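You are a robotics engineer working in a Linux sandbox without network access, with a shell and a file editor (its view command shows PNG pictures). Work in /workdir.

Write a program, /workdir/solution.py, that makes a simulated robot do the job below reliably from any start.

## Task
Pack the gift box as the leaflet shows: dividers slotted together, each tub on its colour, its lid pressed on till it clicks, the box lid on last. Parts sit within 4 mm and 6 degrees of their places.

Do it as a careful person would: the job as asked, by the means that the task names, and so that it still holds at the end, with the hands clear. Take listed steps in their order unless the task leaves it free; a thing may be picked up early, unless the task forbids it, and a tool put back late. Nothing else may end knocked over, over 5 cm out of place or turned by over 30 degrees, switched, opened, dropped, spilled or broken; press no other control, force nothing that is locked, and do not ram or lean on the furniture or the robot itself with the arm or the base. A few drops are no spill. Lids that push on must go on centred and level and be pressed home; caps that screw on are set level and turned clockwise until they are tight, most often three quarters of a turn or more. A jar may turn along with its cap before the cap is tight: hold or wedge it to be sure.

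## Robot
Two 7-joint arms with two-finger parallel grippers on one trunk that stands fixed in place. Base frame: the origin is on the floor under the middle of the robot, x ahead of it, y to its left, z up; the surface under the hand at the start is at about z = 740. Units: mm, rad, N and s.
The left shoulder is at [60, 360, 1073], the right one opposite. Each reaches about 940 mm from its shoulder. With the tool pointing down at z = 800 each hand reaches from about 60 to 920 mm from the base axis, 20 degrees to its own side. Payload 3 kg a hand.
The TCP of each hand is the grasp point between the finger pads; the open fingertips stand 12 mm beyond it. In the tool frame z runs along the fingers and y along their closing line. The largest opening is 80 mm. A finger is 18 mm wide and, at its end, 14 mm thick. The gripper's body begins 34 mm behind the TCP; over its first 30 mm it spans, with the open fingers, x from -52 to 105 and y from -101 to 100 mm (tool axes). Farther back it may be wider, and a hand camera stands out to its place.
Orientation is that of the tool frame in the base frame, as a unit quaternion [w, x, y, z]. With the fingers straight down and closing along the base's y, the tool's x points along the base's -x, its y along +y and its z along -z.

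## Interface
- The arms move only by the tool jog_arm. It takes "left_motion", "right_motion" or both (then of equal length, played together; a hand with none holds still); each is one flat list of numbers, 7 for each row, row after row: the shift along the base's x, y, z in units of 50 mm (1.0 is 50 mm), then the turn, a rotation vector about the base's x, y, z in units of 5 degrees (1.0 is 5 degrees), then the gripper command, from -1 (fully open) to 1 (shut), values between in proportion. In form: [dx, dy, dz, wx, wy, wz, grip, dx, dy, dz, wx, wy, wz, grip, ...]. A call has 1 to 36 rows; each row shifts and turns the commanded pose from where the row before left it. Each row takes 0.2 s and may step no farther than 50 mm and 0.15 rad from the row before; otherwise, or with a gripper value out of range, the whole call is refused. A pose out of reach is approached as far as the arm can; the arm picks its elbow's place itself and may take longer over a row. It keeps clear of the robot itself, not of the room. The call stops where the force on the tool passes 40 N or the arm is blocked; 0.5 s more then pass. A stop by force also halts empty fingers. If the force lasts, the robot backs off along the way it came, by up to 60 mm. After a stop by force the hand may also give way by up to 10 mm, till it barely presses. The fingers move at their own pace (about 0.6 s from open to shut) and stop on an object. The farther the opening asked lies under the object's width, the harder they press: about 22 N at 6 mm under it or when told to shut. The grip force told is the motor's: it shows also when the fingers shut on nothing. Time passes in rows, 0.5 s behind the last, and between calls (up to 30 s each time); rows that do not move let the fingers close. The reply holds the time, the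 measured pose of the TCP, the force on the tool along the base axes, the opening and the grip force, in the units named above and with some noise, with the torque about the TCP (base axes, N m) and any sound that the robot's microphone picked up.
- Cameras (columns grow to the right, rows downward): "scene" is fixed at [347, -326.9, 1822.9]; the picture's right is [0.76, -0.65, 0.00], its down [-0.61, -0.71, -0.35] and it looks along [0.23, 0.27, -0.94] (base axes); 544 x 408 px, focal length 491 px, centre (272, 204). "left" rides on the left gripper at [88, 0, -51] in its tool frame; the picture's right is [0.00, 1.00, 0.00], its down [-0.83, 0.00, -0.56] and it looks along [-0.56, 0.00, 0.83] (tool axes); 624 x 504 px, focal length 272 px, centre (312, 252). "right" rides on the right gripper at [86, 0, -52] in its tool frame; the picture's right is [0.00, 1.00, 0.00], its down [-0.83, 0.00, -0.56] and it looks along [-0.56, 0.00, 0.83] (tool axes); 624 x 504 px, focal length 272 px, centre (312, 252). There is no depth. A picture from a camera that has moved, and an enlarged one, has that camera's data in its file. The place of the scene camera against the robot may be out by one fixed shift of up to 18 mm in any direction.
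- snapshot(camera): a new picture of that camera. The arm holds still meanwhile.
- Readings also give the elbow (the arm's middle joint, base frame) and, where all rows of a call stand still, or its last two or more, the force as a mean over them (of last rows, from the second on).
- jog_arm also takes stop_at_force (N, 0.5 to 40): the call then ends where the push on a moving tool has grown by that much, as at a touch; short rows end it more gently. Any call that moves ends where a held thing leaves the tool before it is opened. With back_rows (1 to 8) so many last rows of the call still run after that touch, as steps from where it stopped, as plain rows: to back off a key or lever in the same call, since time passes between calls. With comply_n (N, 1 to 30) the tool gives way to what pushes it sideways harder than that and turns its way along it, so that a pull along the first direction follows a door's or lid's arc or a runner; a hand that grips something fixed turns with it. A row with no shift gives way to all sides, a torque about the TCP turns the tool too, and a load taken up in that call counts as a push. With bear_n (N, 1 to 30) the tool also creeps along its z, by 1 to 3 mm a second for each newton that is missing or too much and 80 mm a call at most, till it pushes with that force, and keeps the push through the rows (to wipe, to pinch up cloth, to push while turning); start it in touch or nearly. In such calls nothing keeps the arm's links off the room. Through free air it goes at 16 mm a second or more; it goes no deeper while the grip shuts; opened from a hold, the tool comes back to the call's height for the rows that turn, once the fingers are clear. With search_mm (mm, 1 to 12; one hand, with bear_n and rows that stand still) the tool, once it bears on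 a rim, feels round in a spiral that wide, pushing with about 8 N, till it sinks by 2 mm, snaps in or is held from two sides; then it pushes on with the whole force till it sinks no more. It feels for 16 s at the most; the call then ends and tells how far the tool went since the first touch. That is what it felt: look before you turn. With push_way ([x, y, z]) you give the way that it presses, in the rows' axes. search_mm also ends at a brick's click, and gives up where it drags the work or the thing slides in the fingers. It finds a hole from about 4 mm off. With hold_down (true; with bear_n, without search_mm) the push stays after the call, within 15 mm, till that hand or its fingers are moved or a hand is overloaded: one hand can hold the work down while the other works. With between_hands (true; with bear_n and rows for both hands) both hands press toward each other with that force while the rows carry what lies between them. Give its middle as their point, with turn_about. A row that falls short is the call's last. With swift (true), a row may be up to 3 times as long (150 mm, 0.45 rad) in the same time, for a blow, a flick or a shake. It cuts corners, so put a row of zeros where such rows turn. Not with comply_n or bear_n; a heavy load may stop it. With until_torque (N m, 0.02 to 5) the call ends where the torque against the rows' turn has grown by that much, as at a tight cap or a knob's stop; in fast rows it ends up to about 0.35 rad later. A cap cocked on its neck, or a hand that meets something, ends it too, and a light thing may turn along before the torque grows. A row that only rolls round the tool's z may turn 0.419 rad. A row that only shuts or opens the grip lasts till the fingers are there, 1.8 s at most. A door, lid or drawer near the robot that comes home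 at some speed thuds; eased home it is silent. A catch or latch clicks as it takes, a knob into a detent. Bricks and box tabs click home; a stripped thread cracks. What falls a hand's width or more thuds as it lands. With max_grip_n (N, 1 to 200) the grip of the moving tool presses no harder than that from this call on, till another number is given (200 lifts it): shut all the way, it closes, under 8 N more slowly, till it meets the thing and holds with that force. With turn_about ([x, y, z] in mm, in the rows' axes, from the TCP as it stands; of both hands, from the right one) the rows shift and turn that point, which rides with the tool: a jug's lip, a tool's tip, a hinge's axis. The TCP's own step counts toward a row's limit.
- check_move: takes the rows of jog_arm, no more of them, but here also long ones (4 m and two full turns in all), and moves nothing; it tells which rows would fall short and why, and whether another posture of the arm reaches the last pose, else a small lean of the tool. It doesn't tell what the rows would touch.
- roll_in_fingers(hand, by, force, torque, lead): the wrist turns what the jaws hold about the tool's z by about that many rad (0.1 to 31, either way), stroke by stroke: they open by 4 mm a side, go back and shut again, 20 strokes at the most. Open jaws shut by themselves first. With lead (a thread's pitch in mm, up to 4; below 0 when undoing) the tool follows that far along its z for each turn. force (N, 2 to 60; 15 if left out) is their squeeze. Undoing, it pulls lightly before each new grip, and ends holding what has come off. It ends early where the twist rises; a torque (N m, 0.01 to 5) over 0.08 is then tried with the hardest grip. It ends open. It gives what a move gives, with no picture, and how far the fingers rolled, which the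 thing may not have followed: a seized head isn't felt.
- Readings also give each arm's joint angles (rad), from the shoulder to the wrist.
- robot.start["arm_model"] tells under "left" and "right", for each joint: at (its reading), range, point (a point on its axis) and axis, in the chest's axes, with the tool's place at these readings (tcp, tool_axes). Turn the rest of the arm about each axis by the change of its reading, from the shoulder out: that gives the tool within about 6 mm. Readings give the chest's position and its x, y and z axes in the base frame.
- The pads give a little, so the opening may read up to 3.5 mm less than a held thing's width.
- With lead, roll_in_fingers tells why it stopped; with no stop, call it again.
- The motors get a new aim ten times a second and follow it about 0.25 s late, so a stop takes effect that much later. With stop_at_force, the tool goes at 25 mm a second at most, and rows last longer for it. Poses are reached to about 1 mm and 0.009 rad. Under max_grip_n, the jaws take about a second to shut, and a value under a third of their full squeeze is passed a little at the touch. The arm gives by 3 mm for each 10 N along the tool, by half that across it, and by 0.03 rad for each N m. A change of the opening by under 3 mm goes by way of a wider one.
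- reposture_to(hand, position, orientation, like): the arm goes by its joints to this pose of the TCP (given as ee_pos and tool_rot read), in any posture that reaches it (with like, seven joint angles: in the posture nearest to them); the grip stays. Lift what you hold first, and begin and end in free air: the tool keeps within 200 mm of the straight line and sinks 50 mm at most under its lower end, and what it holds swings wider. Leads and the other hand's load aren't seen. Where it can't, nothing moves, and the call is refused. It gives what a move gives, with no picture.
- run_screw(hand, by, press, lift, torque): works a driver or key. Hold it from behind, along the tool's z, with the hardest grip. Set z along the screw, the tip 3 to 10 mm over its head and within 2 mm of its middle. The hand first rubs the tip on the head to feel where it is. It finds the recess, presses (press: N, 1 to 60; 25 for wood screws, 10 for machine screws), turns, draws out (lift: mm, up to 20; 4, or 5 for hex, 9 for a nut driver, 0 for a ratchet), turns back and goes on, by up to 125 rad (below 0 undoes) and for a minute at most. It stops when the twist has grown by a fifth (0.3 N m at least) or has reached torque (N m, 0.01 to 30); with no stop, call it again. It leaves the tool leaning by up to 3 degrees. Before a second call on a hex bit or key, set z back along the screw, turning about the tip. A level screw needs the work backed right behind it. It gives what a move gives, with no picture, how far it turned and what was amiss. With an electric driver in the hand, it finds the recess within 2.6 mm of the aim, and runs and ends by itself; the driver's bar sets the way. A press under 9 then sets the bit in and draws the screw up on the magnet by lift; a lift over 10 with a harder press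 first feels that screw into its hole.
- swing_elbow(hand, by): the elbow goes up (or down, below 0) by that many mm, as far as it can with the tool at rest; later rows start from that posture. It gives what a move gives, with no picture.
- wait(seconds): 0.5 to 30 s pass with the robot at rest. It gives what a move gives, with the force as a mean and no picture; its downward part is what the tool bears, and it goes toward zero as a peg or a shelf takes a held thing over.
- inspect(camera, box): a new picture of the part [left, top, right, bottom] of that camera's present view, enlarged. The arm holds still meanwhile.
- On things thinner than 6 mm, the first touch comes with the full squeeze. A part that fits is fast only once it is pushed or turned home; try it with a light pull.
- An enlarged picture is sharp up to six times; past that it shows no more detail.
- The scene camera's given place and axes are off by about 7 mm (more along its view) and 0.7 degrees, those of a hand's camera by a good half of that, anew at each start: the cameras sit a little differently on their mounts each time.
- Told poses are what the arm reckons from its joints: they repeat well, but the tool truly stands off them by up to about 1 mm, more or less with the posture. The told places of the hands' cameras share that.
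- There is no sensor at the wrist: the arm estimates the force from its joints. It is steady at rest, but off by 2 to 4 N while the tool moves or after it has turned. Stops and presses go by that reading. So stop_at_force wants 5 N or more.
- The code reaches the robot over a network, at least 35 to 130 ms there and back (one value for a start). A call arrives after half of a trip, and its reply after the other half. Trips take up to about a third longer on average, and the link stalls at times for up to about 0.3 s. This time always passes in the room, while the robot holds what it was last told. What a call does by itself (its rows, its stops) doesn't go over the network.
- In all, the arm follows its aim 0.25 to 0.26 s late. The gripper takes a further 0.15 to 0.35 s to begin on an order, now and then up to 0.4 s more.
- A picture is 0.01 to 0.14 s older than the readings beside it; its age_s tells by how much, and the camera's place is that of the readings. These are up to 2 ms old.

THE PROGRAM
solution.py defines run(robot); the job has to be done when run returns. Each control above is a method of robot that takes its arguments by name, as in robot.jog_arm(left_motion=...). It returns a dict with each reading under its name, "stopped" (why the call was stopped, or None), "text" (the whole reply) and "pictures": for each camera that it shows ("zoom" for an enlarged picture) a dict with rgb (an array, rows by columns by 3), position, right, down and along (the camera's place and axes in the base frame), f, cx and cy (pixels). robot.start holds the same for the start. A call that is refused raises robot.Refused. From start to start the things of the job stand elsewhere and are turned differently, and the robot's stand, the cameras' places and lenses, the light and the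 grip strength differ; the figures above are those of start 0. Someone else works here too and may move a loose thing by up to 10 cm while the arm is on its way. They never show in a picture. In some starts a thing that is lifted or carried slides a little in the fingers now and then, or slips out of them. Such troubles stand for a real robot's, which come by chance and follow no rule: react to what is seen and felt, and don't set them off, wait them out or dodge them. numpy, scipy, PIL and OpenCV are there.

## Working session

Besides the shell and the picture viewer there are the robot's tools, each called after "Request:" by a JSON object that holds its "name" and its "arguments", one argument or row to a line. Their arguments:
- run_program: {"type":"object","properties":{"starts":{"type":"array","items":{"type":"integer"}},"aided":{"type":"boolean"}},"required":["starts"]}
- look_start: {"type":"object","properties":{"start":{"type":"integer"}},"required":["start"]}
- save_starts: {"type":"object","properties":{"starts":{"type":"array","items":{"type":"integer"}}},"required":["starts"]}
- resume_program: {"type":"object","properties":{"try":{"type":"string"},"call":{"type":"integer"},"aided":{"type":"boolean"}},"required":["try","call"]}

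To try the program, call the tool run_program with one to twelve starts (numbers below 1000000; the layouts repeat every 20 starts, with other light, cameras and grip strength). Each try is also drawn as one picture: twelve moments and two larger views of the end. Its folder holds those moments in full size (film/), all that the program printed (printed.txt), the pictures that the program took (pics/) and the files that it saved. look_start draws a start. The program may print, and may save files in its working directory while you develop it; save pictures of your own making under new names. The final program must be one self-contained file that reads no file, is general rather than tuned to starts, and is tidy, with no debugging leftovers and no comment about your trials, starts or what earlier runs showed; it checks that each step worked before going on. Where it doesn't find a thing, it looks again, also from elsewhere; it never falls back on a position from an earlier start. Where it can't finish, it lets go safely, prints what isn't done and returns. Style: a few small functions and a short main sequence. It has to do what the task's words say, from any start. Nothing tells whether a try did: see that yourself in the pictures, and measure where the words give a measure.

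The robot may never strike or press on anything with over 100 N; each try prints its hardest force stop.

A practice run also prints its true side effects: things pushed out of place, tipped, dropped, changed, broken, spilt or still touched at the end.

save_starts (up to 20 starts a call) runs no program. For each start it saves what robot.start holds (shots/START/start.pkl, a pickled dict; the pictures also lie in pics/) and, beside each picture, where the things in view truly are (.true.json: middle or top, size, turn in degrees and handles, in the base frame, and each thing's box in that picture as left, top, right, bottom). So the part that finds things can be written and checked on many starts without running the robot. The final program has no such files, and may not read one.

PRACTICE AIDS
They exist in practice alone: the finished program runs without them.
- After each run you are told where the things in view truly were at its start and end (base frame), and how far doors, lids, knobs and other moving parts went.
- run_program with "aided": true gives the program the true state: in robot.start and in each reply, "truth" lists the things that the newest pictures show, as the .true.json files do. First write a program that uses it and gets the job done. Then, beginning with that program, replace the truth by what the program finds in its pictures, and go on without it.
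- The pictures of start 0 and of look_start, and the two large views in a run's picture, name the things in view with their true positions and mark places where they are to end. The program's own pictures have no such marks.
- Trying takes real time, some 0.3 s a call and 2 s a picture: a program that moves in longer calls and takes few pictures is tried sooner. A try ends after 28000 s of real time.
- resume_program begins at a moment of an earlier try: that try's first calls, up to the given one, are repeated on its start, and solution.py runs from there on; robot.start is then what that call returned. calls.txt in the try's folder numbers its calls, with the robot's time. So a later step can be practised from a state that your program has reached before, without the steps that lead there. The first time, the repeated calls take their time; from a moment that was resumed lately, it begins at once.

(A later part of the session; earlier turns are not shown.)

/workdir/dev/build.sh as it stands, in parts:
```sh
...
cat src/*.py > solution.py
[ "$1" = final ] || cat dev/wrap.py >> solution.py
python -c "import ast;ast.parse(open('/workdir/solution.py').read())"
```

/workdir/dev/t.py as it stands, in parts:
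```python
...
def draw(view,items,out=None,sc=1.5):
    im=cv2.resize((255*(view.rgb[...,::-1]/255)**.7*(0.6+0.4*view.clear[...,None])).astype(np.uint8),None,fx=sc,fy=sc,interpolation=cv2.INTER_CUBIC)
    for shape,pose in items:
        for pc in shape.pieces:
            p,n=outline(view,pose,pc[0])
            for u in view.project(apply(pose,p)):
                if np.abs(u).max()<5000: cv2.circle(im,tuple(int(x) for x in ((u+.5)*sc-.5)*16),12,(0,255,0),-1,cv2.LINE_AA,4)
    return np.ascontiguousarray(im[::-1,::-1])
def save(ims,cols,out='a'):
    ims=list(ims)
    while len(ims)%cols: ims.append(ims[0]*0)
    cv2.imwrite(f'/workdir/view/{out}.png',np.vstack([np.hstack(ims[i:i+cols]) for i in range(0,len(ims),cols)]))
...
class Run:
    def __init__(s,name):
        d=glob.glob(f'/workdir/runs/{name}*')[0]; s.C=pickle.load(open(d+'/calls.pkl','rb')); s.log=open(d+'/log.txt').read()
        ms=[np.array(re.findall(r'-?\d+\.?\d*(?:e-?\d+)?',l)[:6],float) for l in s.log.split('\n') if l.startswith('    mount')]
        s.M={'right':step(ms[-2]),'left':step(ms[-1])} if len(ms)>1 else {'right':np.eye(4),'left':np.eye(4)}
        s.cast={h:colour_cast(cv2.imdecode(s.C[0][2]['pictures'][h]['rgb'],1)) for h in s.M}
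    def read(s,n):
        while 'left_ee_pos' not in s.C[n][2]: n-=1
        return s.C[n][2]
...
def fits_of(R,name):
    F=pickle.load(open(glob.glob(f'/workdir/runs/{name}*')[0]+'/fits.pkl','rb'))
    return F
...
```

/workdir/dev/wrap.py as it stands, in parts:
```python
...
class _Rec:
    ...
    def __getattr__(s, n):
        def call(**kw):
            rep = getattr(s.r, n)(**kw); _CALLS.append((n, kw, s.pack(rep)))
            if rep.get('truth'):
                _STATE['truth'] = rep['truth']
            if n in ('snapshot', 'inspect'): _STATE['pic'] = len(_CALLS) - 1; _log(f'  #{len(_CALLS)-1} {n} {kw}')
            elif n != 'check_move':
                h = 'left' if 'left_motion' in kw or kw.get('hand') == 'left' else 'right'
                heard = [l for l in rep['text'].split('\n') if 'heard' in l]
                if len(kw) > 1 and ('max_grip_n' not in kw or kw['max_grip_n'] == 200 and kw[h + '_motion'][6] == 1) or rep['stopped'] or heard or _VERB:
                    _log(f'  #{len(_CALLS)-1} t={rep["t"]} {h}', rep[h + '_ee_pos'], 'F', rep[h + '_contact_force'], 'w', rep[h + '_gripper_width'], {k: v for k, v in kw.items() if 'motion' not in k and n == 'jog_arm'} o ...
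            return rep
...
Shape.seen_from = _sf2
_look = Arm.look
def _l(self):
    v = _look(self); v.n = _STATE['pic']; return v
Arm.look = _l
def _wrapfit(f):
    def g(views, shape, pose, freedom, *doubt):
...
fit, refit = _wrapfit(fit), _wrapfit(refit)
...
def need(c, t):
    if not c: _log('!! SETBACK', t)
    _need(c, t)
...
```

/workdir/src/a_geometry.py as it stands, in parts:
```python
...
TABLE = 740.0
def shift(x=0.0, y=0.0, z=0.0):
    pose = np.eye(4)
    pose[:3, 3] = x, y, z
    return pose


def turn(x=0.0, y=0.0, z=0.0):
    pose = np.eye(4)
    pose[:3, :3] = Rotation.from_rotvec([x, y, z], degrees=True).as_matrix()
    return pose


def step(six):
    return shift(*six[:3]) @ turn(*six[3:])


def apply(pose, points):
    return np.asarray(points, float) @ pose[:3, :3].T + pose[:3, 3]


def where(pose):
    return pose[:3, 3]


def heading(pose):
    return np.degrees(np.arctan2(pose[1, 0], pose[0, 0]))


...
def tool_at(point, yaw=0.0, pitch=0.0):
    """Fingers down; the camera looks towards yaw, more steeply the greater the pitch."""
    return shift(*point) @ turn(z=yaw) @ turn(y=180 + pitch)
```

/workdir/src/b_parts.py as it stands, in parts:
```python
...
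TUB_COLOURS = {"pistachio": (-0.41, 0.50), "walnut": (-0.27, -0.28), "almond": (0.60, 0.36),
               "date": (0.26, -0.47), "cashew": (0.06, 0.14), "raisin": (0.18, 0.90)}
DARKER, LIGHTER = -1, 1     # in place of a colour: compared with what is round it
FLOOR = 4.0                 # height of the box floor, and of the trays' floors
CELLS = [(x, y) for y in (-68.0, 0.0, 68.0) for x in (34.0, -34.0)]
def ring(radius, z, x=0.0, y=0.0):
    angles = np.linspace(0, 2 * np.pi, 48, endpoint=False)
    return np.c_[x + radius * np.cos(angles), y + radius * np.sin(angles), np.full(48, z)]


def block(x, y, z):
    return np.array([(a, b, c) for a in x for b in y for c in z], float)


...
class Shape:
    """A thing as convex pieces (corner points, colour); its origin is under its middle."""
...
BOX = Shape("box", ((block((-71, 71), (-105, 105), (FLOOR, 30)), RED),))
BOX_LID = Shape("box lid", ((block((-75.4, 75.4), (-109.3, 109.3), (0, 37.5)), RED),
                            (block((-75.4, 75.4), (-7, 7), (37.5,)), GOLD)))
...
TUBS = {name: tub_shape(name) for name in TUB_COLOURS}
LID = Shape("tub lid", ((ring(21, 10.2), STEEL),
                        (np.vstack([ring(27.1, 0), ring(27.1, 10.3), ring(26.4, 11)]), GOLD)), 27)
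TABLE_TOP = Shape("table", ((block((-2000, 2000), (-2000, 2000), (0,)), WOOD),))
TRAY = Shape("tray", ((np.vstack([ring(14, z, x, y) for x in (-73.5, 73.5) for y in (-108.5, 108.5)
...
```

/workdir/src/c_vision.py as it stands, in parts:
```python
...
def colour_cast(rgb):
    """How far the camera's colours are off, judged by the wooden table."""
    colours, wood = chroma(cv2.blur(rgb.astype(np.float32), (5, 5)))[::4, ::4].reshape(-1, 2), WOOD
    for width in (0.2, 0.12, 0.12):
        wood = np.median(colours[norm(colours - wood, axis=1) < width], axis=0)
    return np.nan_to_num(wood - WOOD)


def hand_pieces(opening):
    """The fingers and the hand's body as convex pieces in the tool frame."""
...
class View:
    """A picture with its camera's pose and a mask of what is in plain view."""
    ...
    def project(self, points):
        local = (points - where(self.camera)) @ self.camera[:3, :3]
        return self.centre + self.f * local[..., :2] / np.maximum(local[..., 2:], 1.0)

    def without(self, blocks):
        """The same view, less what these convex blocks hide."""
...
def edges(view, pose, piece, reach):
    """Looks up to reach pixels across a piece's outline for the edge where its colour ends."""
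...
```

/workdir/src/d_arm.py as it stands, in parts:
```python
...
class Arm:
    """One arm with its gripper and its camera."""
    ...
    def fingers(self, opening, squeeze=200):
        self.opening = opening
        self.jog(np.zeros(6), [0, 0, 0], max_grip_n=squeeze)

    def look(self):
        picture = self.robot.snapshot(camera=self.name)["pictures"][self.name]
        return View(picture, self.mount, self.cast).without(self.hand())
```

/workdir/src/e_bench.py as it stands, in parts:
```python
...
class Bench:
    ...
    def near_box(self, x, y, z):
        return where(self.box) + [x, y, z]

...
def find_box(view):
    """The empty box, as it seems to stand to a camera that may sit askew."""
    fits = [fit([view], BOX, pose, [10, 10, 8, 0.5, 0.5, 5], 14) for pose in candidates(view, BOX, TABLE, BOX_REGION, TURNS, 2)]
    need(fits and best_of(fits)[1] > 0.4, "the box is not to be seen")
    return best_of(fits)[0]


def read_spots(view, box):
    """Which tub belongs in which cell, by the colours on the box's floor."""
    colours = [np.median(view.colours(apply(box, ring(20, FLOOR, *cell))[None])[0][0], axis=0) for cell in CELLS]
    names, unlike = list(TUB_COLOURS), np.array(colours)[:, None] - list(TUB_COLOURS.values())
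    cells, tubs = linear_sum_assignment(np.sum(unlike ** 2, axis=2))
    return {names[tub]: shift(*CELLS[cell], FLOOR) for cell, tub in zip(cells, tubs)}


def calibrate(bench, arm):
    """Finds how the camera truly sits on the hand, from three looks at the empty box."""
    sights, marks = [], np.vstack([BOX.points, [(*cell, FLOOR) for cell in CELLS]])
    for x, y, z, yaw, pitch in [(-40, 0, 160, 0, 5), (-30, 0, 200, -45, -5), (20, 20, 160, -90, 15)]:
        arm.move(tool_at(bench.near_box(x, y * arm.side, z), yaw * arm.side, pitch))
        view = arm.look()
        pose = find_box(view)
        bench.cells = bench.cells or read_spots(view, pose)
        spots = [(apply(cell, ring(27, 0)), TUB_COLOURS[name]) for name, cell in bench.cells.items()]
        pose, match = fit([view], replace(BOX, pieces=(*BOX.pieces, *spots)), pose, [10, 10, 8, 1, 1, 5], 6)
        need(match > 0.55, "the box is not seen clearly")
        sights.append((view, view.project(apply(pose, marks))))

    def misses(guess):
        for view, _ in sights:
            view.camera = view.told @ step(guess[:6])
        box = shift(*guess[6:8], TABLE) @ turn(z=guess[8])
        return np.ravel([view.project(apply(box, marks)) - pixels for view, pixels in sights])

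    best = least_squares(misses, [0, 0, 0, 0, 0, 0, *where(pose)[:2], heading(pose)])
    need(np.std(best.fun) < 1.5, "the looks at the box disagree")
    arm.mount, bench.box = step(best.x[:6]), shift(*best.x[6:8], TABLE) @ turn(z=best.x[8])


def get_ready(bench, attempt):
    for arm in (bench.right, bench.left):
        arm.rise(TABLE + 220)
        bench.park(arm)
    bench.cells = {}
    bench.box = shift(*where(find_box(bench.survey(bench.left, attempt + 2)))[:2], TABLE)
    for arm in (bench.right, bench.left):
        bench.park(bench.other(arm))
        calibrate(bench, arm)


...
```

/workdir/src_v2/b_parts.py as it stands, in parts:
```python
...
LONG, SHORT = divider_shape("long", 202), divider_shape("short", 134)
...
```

View /workdir/view/a.png

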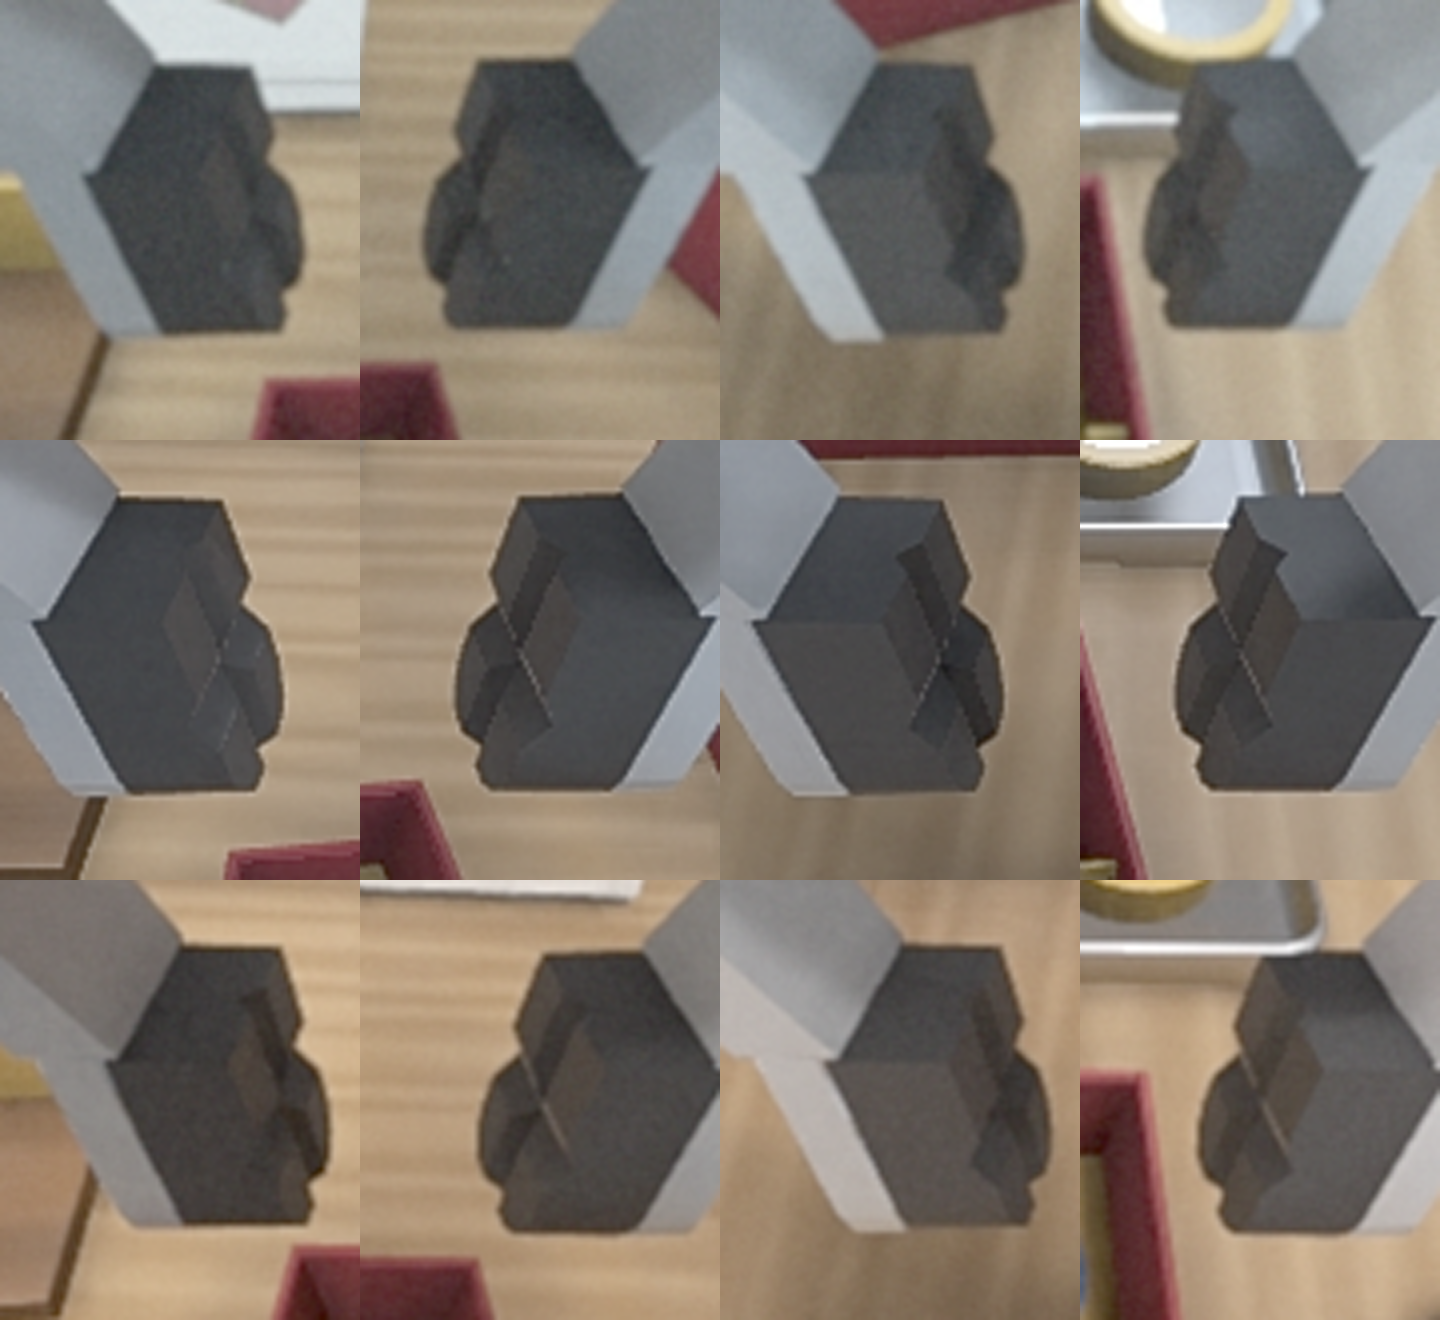

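```bash
cd /workdir && cat > dev/c2.py <<'E'
LOAD='abc'
exec(open('/workdir/dev/t.py').read())
R=pickle.load(open('/workdir/dev/cal.pkl','rb'))
marks=np.vstack([BOX.points,[(*c,FLOOR) for c in CELLS]])
def views(S): return [View({**s['pic'],'rgb':cv2.imdecode(s['pic']['rgb'],1)},np.eye(4),s['cast']) for s in S]
def cal(S,V,prior=None,pads=None,wp=0,pm=None):
    for v in V: v.camera=v.told
    px=[v.project(apply(s['pose'],marks)) for v,s in zip(V,S)]
    pp=pads and [v.project(apply(p,pm)) for v,p in zip(V,pads)]
    def misses(g):
        for v in V: v.camera=v.told@step(g[:6])
        box=shift(*g[6:8],TABLE)@turn(z=g[8])
        r=[np.ravel([v.project(apply(box,marks))-p for v,p in zip(V,px)])]
        if pads: r.append(wp*np.ravel([v.project(apply(s['tool'],pm))-p for v,s,p in zip(V,S,pp)]))
        if prior is not None: r.append(g[:6]*prior)
        return np.concatenate(r)
    p=S[-1]['pose']; b=least_squares(misses,[0]*6+[*where(p)[:2],heading(p)]); misses(b.x); return b.x,b.fun
E
cat > dev/c3.py <<'E'
exec(open('/workdir/dev/c2.py').read())
A=[]
for r in R:
    for n,S in r['arms'].items():
        V=views(S); x,f=cal(S,V); A.append((S,V,x))
X=np.array([a[2] for a in A]); print('mean',X[:,:6].mean(0),'std',X[:,:6].std(0)); print(np.corrcoef(X[:,:6].T)); print('heading diff',np.std(X[::2,8]-X[1::2,8]), 'w',np.unique([round(s['w']) for a in A for s in a[0]]), 'f',np.ptp([a[1][0].f for a in A]))
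def pads(q):
    i,o,top,bot,a,b,c,d=q
    return Shape('pads',tuple((np.vstack([block((-a,a),(s*i,s*o),(top,)),block((a,),(s*i,s*o),(bot,)),block((-a,),(s*i,),(b,)),block((c,),(s*i,),(d,))]),DARKER) for s in (-1,1)))
q=np.array([40,49,-8,12,9,5,-5,12.])
for it in range(3):
    sh=pads(q); M=[]
    for S,V,x in A[::2]:
        v,s=V[1],S[1]; p,m=fit([v],sh,s['tool'],[3,3,3,.5,.5,.5],4)
        for k,pc in enumerate(sh.pieces):
            pts,nor,found,w=edges(v,p,pc,4); M.append((v,s['tool'],k,found[w>.5]))
    def res(q):
        sh=pads(q); out=[]
        for v,T,k,found in M:
            h=cv2.convexHull(v.project(apply(T,sh.pieces[k][0])).astype(np.float32),returnPoints=False)[:,0]; P=v.project(apply(T,sh.pieces[k][0]))[h]
            al=np.roll(P,-1,0)-P; n=np.c_[al[:,1],-al[:,0]]/norm(al,axis=1)[:,None]
            out.append(np.max(np.sum((found[:,None]-P)*n,2),1))
        return np.r_[np.concatenate(out),(q-[40,49,-8,12,9,5,-5,12.])*2]
    q=least_squares(res,q,loss='soft_l1',diff_step=1e-3,max_nfev=12).x; print(q)
sh=pads(q); ims=[]
for S,V,x in A[:8:2]+A[5:6]+A[21:22]:
    v,s=V[1],S[1]; p,m=fit([v],sh,s['tool'],[3,3,3,.5,.5,.5],4); print(round(m,2),where(inv(s['tool'])@p))
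    ims.append(draw(v,[(sh,p)],sc=2.5)[190:480,330:1230])
save(ims,2)
E
python dev/c3.py
```

```text
mean [ 0.41  0.1  -0.68 -0.04 -0.14  0.02] std [2.39 2.33 4.87 0.28 0.25 0.27]
[[ 1.    0.08 -0.14  0.08 -0.03 -0.08]
 [ 0.08  1.    0.03 -0.05 -0.   -0.01]
 [-0.14  0.03  1.    0.06  0.02 -0.01]
 [ 0.08 -0.05  0.06  1.   -0.04 -0.2 ]
 [-0.03 -0.    0.02 -0.04  1.   -0.24]
 [-0.08 -0.01 -0.01 -0.2  -0.24  1.  ]]
heading diff 0.20511967699084935 w [80] f 0.0
[40.64 48.94 -5.83 12.8   9.58 10.21 -7.44 12.56]
[40.7  48.95 -4.96 13.72  9.6  10.59 -7.65 12.38]
[40.71 48.94 -4.95 13.68  9.62  9.65 -8.76 12.08]
0.66 [-0.12  0.83 -0.18]
0.71 [-0.3   0.17  0.62]
0.66 [-0.39  0.79  0.11]
0.68 [-1.14  0.53  0.03]
0.66 [0.9  1.66 0.57]
0.7 [0.69 0.6  0.87]
```

View /workdir/view/a.png

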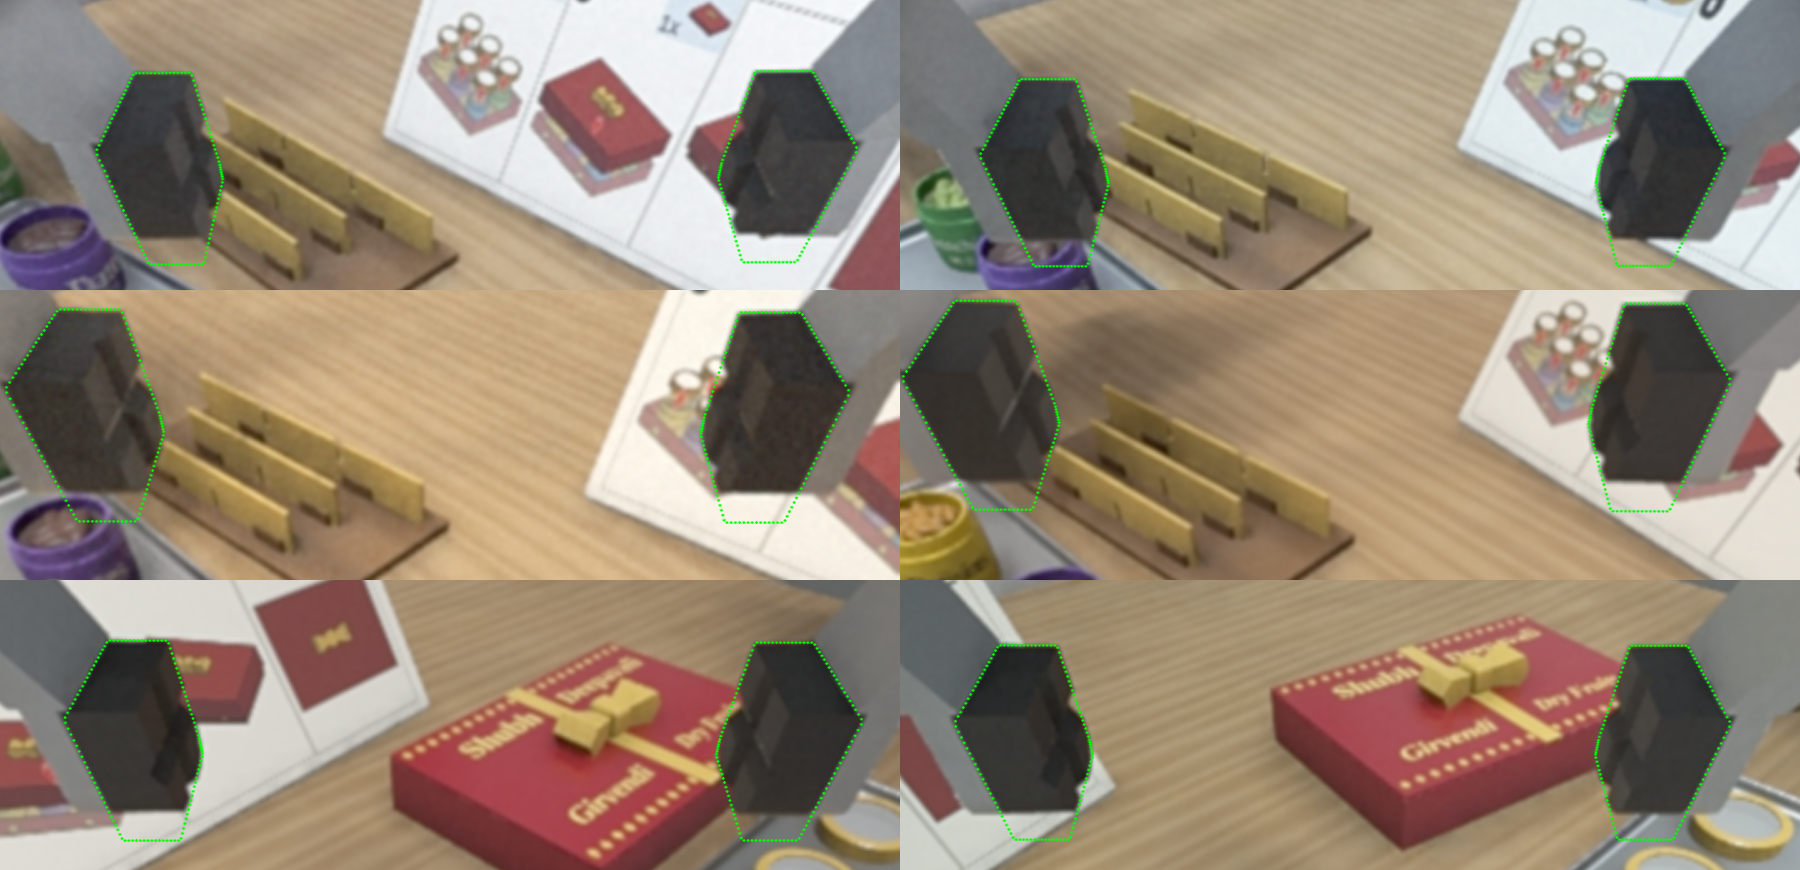

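```bash
cd /workdir && sed -i 's/40,49,-8,12,9,5,-5,12\./40.7,49,-5,8,9.6,9.6,0,12./g' dev/c3.py && sed -i 's/^save(ims,2)/save(ims[2:],2)/' dev/c3.py && python dev/c3.py | tail -9
```

```text
[40.68 48.97 -4.95  8.85  9.58 11.47 -3.58 12.72]
[40.64 48.98 -4.96  8.91  9.55 11.11 -4.87 13.1 ]
[40.62 48.98 -4.96  8.92  9.54 11.07 -4.85 13.07]
0.8 [-0.13  0.8  -0.21]
0.77 [-0.33  0.16  0.59]
0.81 [-0.35  0.76  0.11]
0.8 [-1.07  0.51  0.06]
0.86 [0.92 1.72 0.55]
0.8 [0.73 0.61 0.85]
```

View /workdir/view/a.png

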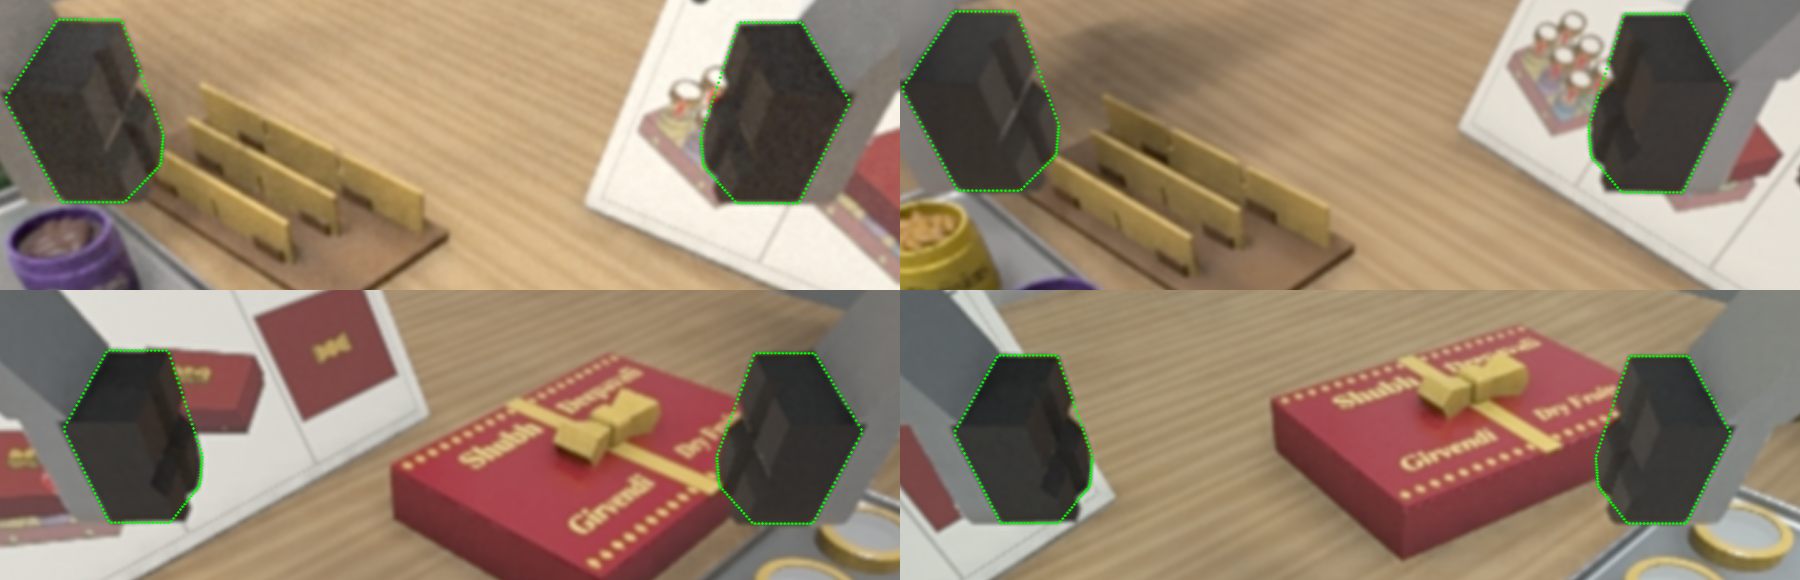

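```bash
cd /workdir && cat > dev/c4.py <<'E'
exec(open('/workdir/dev/c2.py').read())
PAD=np.vstack([block((-9.5,9.5),(40.6,49),(-5,)),block((9.5,),(40.6,49),(8.9,)),[(-9.5,40.6,11),(-5,40.6,13)]])
PADS=Shape('pads',((PAD,DARKER),(PAD*[1,-1,1],DARKER)))
pm=block((0,),(-45,45),(3,))
A=[]
for r in R:
    for n,S in r['arms'].items():
        V=views(S)
        F=[fit([v],PADS,s['tool'],[8,8,8,.5,.5,.5],8) for v,s in zip(V,S)]
        A.append((r,n,S,V,F))
m=np.array([[f[1] for f in a[4]] for a in A]); print('match',m.min(),np.percentile(m,[5,50]))
px=np.array([[v.project(apply(f[0],pm)) for v,f in zip(a[3],a[4])] for a in A]); d=px-px.mean(1,keepdims=True); print('px scatter',d.std((0,1)).ravel(),np.abs(d).max())
for prior,wp in [(None,0),(np.array([.4,.4,.2,4,4,4]),0),(np.array([.4,.4,.2,4,4,4])*3,0),(None,1),(None,3),(None,6),(np.array([.4,.4,.2,4,4,4])*2,3),(np.array([.4,.4,.2,4,4,4])*2,6)]:
    X=[];E=[];P=[];B=[]
    for r,n,S,V,F in A:
        x,f=cal(S,V,prior,[f[0] for f in F],wp+1e-6,pm); X.append(x); B.append(f[:84].std())
        p,_=fit(V[1:2],PADS,S[1]['tool'],[3,3,3,.3,.3,.3],4); P.append(np.r_[where(inv(S[1]['tool'])@p)])
        if r['truth']: E.append([*(x[6:8]-r['truth'][0][:2]),x[8]-r['truth'][1]-90 if r['truth'][1]==-90 else np.nan])
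    X,E,P=map(np.array,(X,E,P)); D=X[::2,6:]-X[1::2,6:]
    print(prior is not None and prior[0],wp,'mean',X[:,:6].mean(0),'std',X[:,3:6].std(0),'\n   R-L',D.mean(0),D.std(0),np.abs(D).max(0),'truth',np.nanmean(E,0),np.nanstd(E,0),'\n   pads',P.mean(0),P.std(0),np.abs(P).max(0),'box res',np.round([np.mean(B),np.max(B)],2),'s5',X[5])
E
python dev/c4.py
```

```text
match 0.1615981161594391 [0.66 0.79]
px scatter [0.84 0.75 1.66 0.79] 19.526230893545858
False 0 mean [ 0.41  0.1  -0.68 -0.04 -0.14  0.02] std [0.28 0.25 0.27] 
   R-L [0.14 0.05 0.11] [0.8  0.7  0.21] [1.97 1.89 0.46] truth [-0.06 -0.19  0.04] [0.57 0.62 0.29] 
   pads [0.15 0.24 0.16] [0.54 0.48 0.35] [1.33 1.67 1.08] box res [0.15 0.31] s5 [  4.81  -1.13  -1.15  -0.62  -0.68   0.39 628.96 -18.67  -0.71]
0.4 0 mean [ 0.08  0.15 -0.68 -0.03 -0.07 -0.  ] std [0.19 0.14 0.15] 
   R-L [0.18 0.07 0.05] [0.8  0.69 0.21] [2.07 1.95 0.4 ] truth [-0.06 -0.18  0.06] [0.57 0.62 0.29] 
   pads [0.11 0.07 0.16] [0.53 0.54 0.35] [1.3  1.22 1.04] box res [0.18 0.35] s5 [  2.79  -0.26  -1.18  -0.42  -0.24   0.14 628.81 -18.69  -0.31]
1.2000000000000002 0 mean [-0.13  0.21 -0.64 -0.01 -0.02 -0.  ] std [0.11 0.1  0.04] 
   R-L [0.21 0.09 0.  ] [0.8  0.68 0.28] [2.38 2.03 0.74] truth [-0.06 -0.14  0.07] [0.59 0.64 0.34] 
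   pads [ 0.06 -0.05  0.18] [0.68 0.68 0.39] [2.03 1.56 1.18] box res [0.27 0.5 ] s5 [  1.58   0.88  -1.15  -0.15   0.01   0.02 628.67 -18.67  -0.12]
False 1 mean [-0.05  0.29 -0.81 -0.   -0.04  0.01] std [0.29 0.33 0.25] 
   R-L [0.16 0.02 0.1 ] [0.73 0.73 0.22] [1.89 2.01 1.09] truth [-0.07 -0.22  0.11] [0.52 0.62 0.3 ] 
   pads [0.06 0.01 0.08] [0.37 0.28 0.23] [1.84 1.66 0.97] box res [0.24 2.9 ] s5 [  1.54   0.32  -1.46  -0.33  -0.01  -0.06 628.65 -18.89  -0.04]
False 3 mean [-0.07  0.25 -0.89 -0.01 -0.04  0.02] std [0.28 0.34 0.24] 
   R-L [0.13 0.01 0.07] [0.72 0.77 0.25] [1.88 2.78 1.16] truth [-0.1  -0.23  0.11] [0.53 0.65 0.32] 
   pads [ 0.09 -0.01  0.07] [0.43 0.28 0.34] [3.02 1.69 2.11] box res [0.29 4.49] s5 [  1.09   0.37  -1.56  -0.32   0.08  -0.32 628.55 -19.     0.24]
False 6 mean [-0.08  0.24 -0.9  -0.02 -0.04  0.02] std [0.28 0.33 0.24] 
   R-L [0.13 0.01 0.06] [0.73 0.78 0.25] [1.88 2.92 1.14] truth [-0.1  -0.23  0.11] [0.54 0.66 0.32] 
   pads [ 0.1  -0.01  0.05] [0.43 0.28 0.31] [3.23 1.68 1.41] box res [0.3  4.79] s5 [  1.01   0.36  -1.57  -0.33   0.1   -0.36 628.54 -19.01   0.29]
0.8 3 mean [-0.11  0.26 -0.89 -0.01 -0.02  0.01] std [0.21 0.21 0.17] 
   R-L [ 0.15 -0.03  0.03] [0.72 0.83 0.2 ] [1.87 3.36 0.47] truth [-0.1  -0.17  0.08] [0.51 0.71 0.28] 
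   pads [ 0.09 -0.01  0.06] [0.43 0.28 0.33] [2.98 1.68 1.91] box res [0.33 4.61] s5 [  1.28   0.52  -1.59  -0.25   0.02  -0.23 628.4  -18.9    0.14]
0.8 6 mean [-0.11  0.25 -0.9  -0.01 -0.02  0.01] std [0.22 0.21 0.2 ] 
   R-L [ 0.14 -0.03  0.03] [0.72 0.86 0.2 ] [1.86 3.68 0.57] truth [-0.1  -0.17  0.08] [0.51 0.73 0.28] 
   pads [ 0.11 -0.01  0.05] [0.43 0.28 0.31] [3.21 1.67 1.42] box res [0.34 4.92] s5 [  1.2    0.5   -1.61  -0.25   0.02  -0.31 628.35 -18.95   0.21]
```

```bash
cd /workdir && sed -i 's/F=\[fit(\[v\],PADS,s\[.tool.\],\[8,8,8,.5,.5,.5\],8)/F=[refit([v],PADS,s["tool"],[7,7,7,.5,.5,.5],6)/; s/^for prior,wp in .*/for prior,wp in [(None,1),(None,2),(np.array([.4,.4,.2,4,4,4]),1),(np.array([.4,.4,.2,4,4,4]),2),(np.array([0,0,0,4,4,4]),2),(np.array([0,0,0,8,8,8]),2)]:/' dev/c4.py && time python dev/c4.py
```

```text
match 0.6555122137069702 [0.71 0.79]
px scatter [0.05 0.07 0.06 0.09] 0.3293413342349254
False 1 mean [-0.02  0.28 -0.74 -0.01 -0.05  0.02] std [0.27 0.27 0.24] 
   R-L [0.18 0.05 0.09] [0.72 0.68 0.16] [1.89 1.93 0.43] truth [-0.06 -0.19  0.06] [0.52 0.59 0.23] 
   pads [ 0.07 -0.02  0.07] [0.22 0.15 0.18] [0.54 0.37 0.51] box res [0.2  0.48] s5 [  1.54   0.32  -1.46  -0.33  -0.01  -0.06 628.65 -18.89  -0.03]
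False 2 mean [-0.03  0.27 -0.77 -0.01 -0.05  0.02] std [0.27 0.27 0.23] 
   R-L [0.17 0.05 0.06] [0.71 0.68 0.17] [1.88 1.96 0.46] truth [-0.07 -0.19  0.06] [0.52 0.59 0.25] 
   pads [ 0.09 -0.03  0.05] [0.17 0.15 0.15] [0.41 0.37 0.38] box res [0.22 0.54] s5 [  1.19   0.36  -1.53  -0.32   0.06  -0.26 628.57 -18.98   0.18]
0.4 1 mean [-0.05  0.28 -0.74 -0.01 -0.04  0.01] std [0.24 0.22 0.17] 
   R-L [0.18 0.05 0.05] [0.72 0.67 0.16] [1.89 1.93 0.4 ] truth [-0.06 -0.18  0.07] [0.52 0.59 0.26] 
   pads [ 0.07 -0.02  0.07] [0.23 0.16 0.18] [0.57 0.4  0.5 ] box res [0.21 0.48] s5 [  1.53   0.42  -1.45  -0.29  -0.01  -0.05 628.63 -18.85  -0.05]
0.4 2 mean [-0.05  0.27 -0.77 -0.01 -0.04  0.02] std [0.25 0.23 0.19] 
   R-L [0.17 0.05 0.05] [0.7  0.67 0.16] [1.87 1.95 0.45] truth [-0.07 -0.17  0.06] [0.51 0.58 0.26] 
   pads [ 0.09 -0.03  0.05] [0.17 0.15 0.15] [0.42 0.37 0.39] box res [0.23 0.53] s5 [  1.26   0.42  -1.54  -0.3    0.04  -0.22 628.53 -18.94   0.13]
0 2 mean [-0.05  0.27 -0.77 -0.01 -0.04  0.02] std [0.25 0.23 0.19] 
   R-L [0.17 0.04 0.05] [0.7  0.67 0.16] [1.89 1.95 0.44] truth [-0.07 -0.17  0.06] [0.51 0.58 0.26] 
   pads [ 0.09 -0.03  0.05] [0.17 0.15 0.15] [0.42 0.37 0.39] box res [0.23 0.53] s5 [  1.27   0.42  -1.54  -0.3    0.03  -0.22 628.53 -18.94   0.13]
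0 2 mean [-0.09  0.27 -0.77 -0.01 -0.03  0.01] std [0.2  0.17 0.14] 
   R-L [0.18 0.03 0.03] [0.71 0.67 0.2 ] [1.92 1.93 0.48] truth [-0.07 -0.13  0.06] [0.51 0.59 0.29] 
   pads [ 0.09 -0.03  0.05] [0.18 0.15 0.15] [0.54 0.37 0.39] box res [0.26 0.53] s5 [  1.39   0.55  -1.55  -0.24  -0.    -0.15 628.45 -18.85   0.05]
real	1m13.342s
user	1m10.994s
sys	0m2.408s
```

```bash
cd /workdir && cp -r src src_v4 && python - <<'E'
import re
def sub(f,a,b):
    s=open(f).read(); assert s.count(a)==1,(f,a,s.count(a)); open(f,'w').write(s.replace(a,b))
sub('src/b_parts.py','''TABLE_TOP =''','''PAD = np.vstack([block((-9.5, 9.5), (40.6, 49), (-5,)), block((9.5,), (40.6, 49), (9,)), [(-9.5, 40.6, 11), (-5, 40.6, 13)]])
PADS = Shape("open fingers' pads", ((PAD, DARKER), (PAD * [1, -1, 1], DARKER)))
TABLE_TOP =''')
sub('src/d_arm.py','''    def look(self):
        picture = self.robot.snapshot(camera=self.name)["pictures"][self.name]
        return View(picture, self.mount, self.cast).without(self.hand())
''','''    def picture(self):
        return View(self.robot.snapshot(camera=self.name)["pictures"][self.name], self.mount, self.cast)

    def look(self):
        return self.picture().without(self.hand())
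''')
s=open('src/e_bench.py').read(); a=s.index('def calibrate'); b=s.index('def get_ready')
s=s[:a]+'''def calibrate(bench, arm):
    """Finds how the camera truly sits on the hand, from three looks at the empty box and at the open fingers."""
    sights, box_marks = [], np.vstack([BOX.points, [(*cell, FLOOR) for cell in CELLS]])
    pad_marks = block((0,), (-45, 45), (0, 6))
    for x, y, z, yaw, pitch in [(-40, 0, 160, 0, 5), (-30, 0, 200, -45, -5), (20, 20, 160, -90, 15)]:
        arm.move(tool_at(bench.near_box(x, y * arm.side, z), yaw * arm.side, pitch))
        view = arm.picture()
        pads, pad_match = refit([view], PADS, arm.pose, [7, 7, 7, 0.5, 0.5, 0.5], 6)
        view = view.without(arm.hand())
        pose = find_box(view)
        bench.cells = bench.cells or read_spots(view, pose)
        spots = [(apply(cell, ring(27, 0)), TUB_COLOURS[name]) for name, cell in bench.cells.items()]
        pose, match = fit([view], replace(BOX, pieces=(*BOX.pieces, *spots)), pose, [10, 10, 8, 1, 1, 5], 6)
        need(min(match, pad_match) > 0.5, "the box and the fingers are not seen clearly")
        sights.append((view, arm.pose, view.project(np.vstack([apply(pose, box_marks), apply(pads, pad_marks)]))))

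    def misses(guess):
        for view, _, _ in sights:
            view.camera = view.told @ step(guess[:6])
        box = apply(shift(*guess[6:8], TABLE) @ turn(z=guess[8]), box_marks)
        return np.ravel([view.project(np.vstack([box, apply(tool, pad_marks)])) - pixels for view, tool, pixels in sights])

    best = least_squares(misses, [0, 0, 0, 0, 0, 0, *where(pose)[:2], heading(pose)])
    need(np.std(best.fun) < 1.5, "the looks at the box disagree")
    arm.mount, bench.box = step(best.x[:6]), shift(*best.x[6:8], TABLE) @ turn(z=best.x[8])


'''+s[b:]
open('src/e_bench.py','w').write(s)
sub('dev/wrap.py','''_look = Arm.look
def _l(self):
    v = _look(self); v.n = _STATE['pic']; return v
Arm.look = _l''','''_look = Arm.picture
def _l(self):
    v = _look(self); v.n = _STATE['pic']; return v
Arm.picture = _l''')
E
cat > dev/rp.py <<'E'
# replay helpers: Run(dir).view(n) with the present calibration
LOAD='abcdefgh'
exec(open('/workdir/dev/t.py').read())
import os
class Run:
    def __init__(s,d):
        s.d=d=d if '/' in d else '/workdir/runs/'+d; s.name=d.split('/')[-1]; s.C=C=pickle.load(open(d+'/calls.pkl','rb')); s.F=pickle.load(open(d+'/fits.pkl','rb'))
        s.cast={n:colour_cast(cv2.imdecode(C[0][2]['pictures'][n]['rgb'],1)) for n in ('left','right')}
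        s.mount={'left':np.eye(4),'right':np.eye(4)}
        if os.path.exists(d+'/mount.pkl'): s.mount=pickle.load(open(d+'/mount.pkl','rb')); return
        idx=[i for i in range(24) if C[i][0]=='snapshot']
        class B: cells={}; box=np.eye(4); near_box=lambda *a:np.zeros(3)
        class A:
            side=1
            def move(a,g): a.n=a.ii.pop(0); a.pose,a.w=s.tool(a.n)
            def picture(a): return s.view(a.n,False)
            def hand(a): return [apply(a.pose,f) for f in hand_pieces(a.w)]
        b=B()
        for n,ii in (('right',idx[1:4]),('left',idx[4:7])):
            a=A(); a.ii=ii; calibrate(b,a); s.mount[n]=a.mount
        pickle.dump(s.mount,open(d+'/mount.pkl','wb'))
    def tool(s,n,h=None):
        h=h or s.C[n][1]['camera']
        while h+'_ee_pos' not in s.C[n][2]: n-=1
        return tool(dict(read=s.C[n][2]),h)
    def view(s,n,mask=True):
        h=s.C[n][1]['camera']; p=s.C[n][2]['pictures'][h]; v=View({**p,'rgb':cv2.imdecode(p['rgb'],1)},s.mount[h],s.cast[h]); T,w=s.tool(n)
        return v.without([apply(T,f) for f in hand_pieces(w)]) if mask else v
    def truth(s,n,name):
        return [t for t in s.C[n][2].get('truth') or [] if t['name']=={'box lid':'gift box lid','box':'gift box'}.get(name,name)]
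SH={x.name:x for x in [BOX,BOX_LID,LID,LONG,SHORT,*TUBS.values()]}
E
cat > dev/w1.py <<'E'
exec(open('/workdir/dev/rp.py').read())
out=[]
for d in sorted(glob.glob('/workdir/runs/0[23]*_start*')):
    if not os.path.exists(d+'/fits.pkl') or 'examine' not in open(d+'/log.txt').read(): continue
    try: r=Run(d)
    except Exception as e: print(d,repr(e)); continue
    for f in r.F:
        if f['who']=='exam' and 'tub' in f['shape']:
            sh=SH[f['shape']]; n=f['n']; c=where(f['p']@sh.middle); ts=[t for t in r.truth(n,sh.name) if norm(c-t['centre'])<10]
            if not ts: continue
            ns=[i for i in range(n-6,n+1) if r.C[i][0]=='snapshot'][-3:]
            out.append(dict(run=r.name,ns=ns,shape=sh.name,guess=f['pose'],p=f['p'],m=f['m'],tilt=ts[0]['tilt'],centre=ts[0]['centre']))
pickle.dump(out,open('/workdir/dev/exam.pkl','wb')); print(len(out))
for k in (True,False): print(sorted(o['tilt'] for o in out if (o['shape']=='tub lid')==k))
E
time python dev/w1.py
```

```text
50
[0, 0, 0, 0, 0, 0, 0, 0, 0, 0, 0, 0, 0, 0, 0, 0, 0, 0, 0, 0, 0, 0, 0, 4, 10, 16, 17, 22, 24, 24, 24, 24, 24, 24, 31, 35, 41, 45, 45, 45, 162, 162, 162, 162, 162, 162, 180]
[0, 0, 12]
real	3m0.219s
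user	2m46.386s
sys	0m3.432s
```

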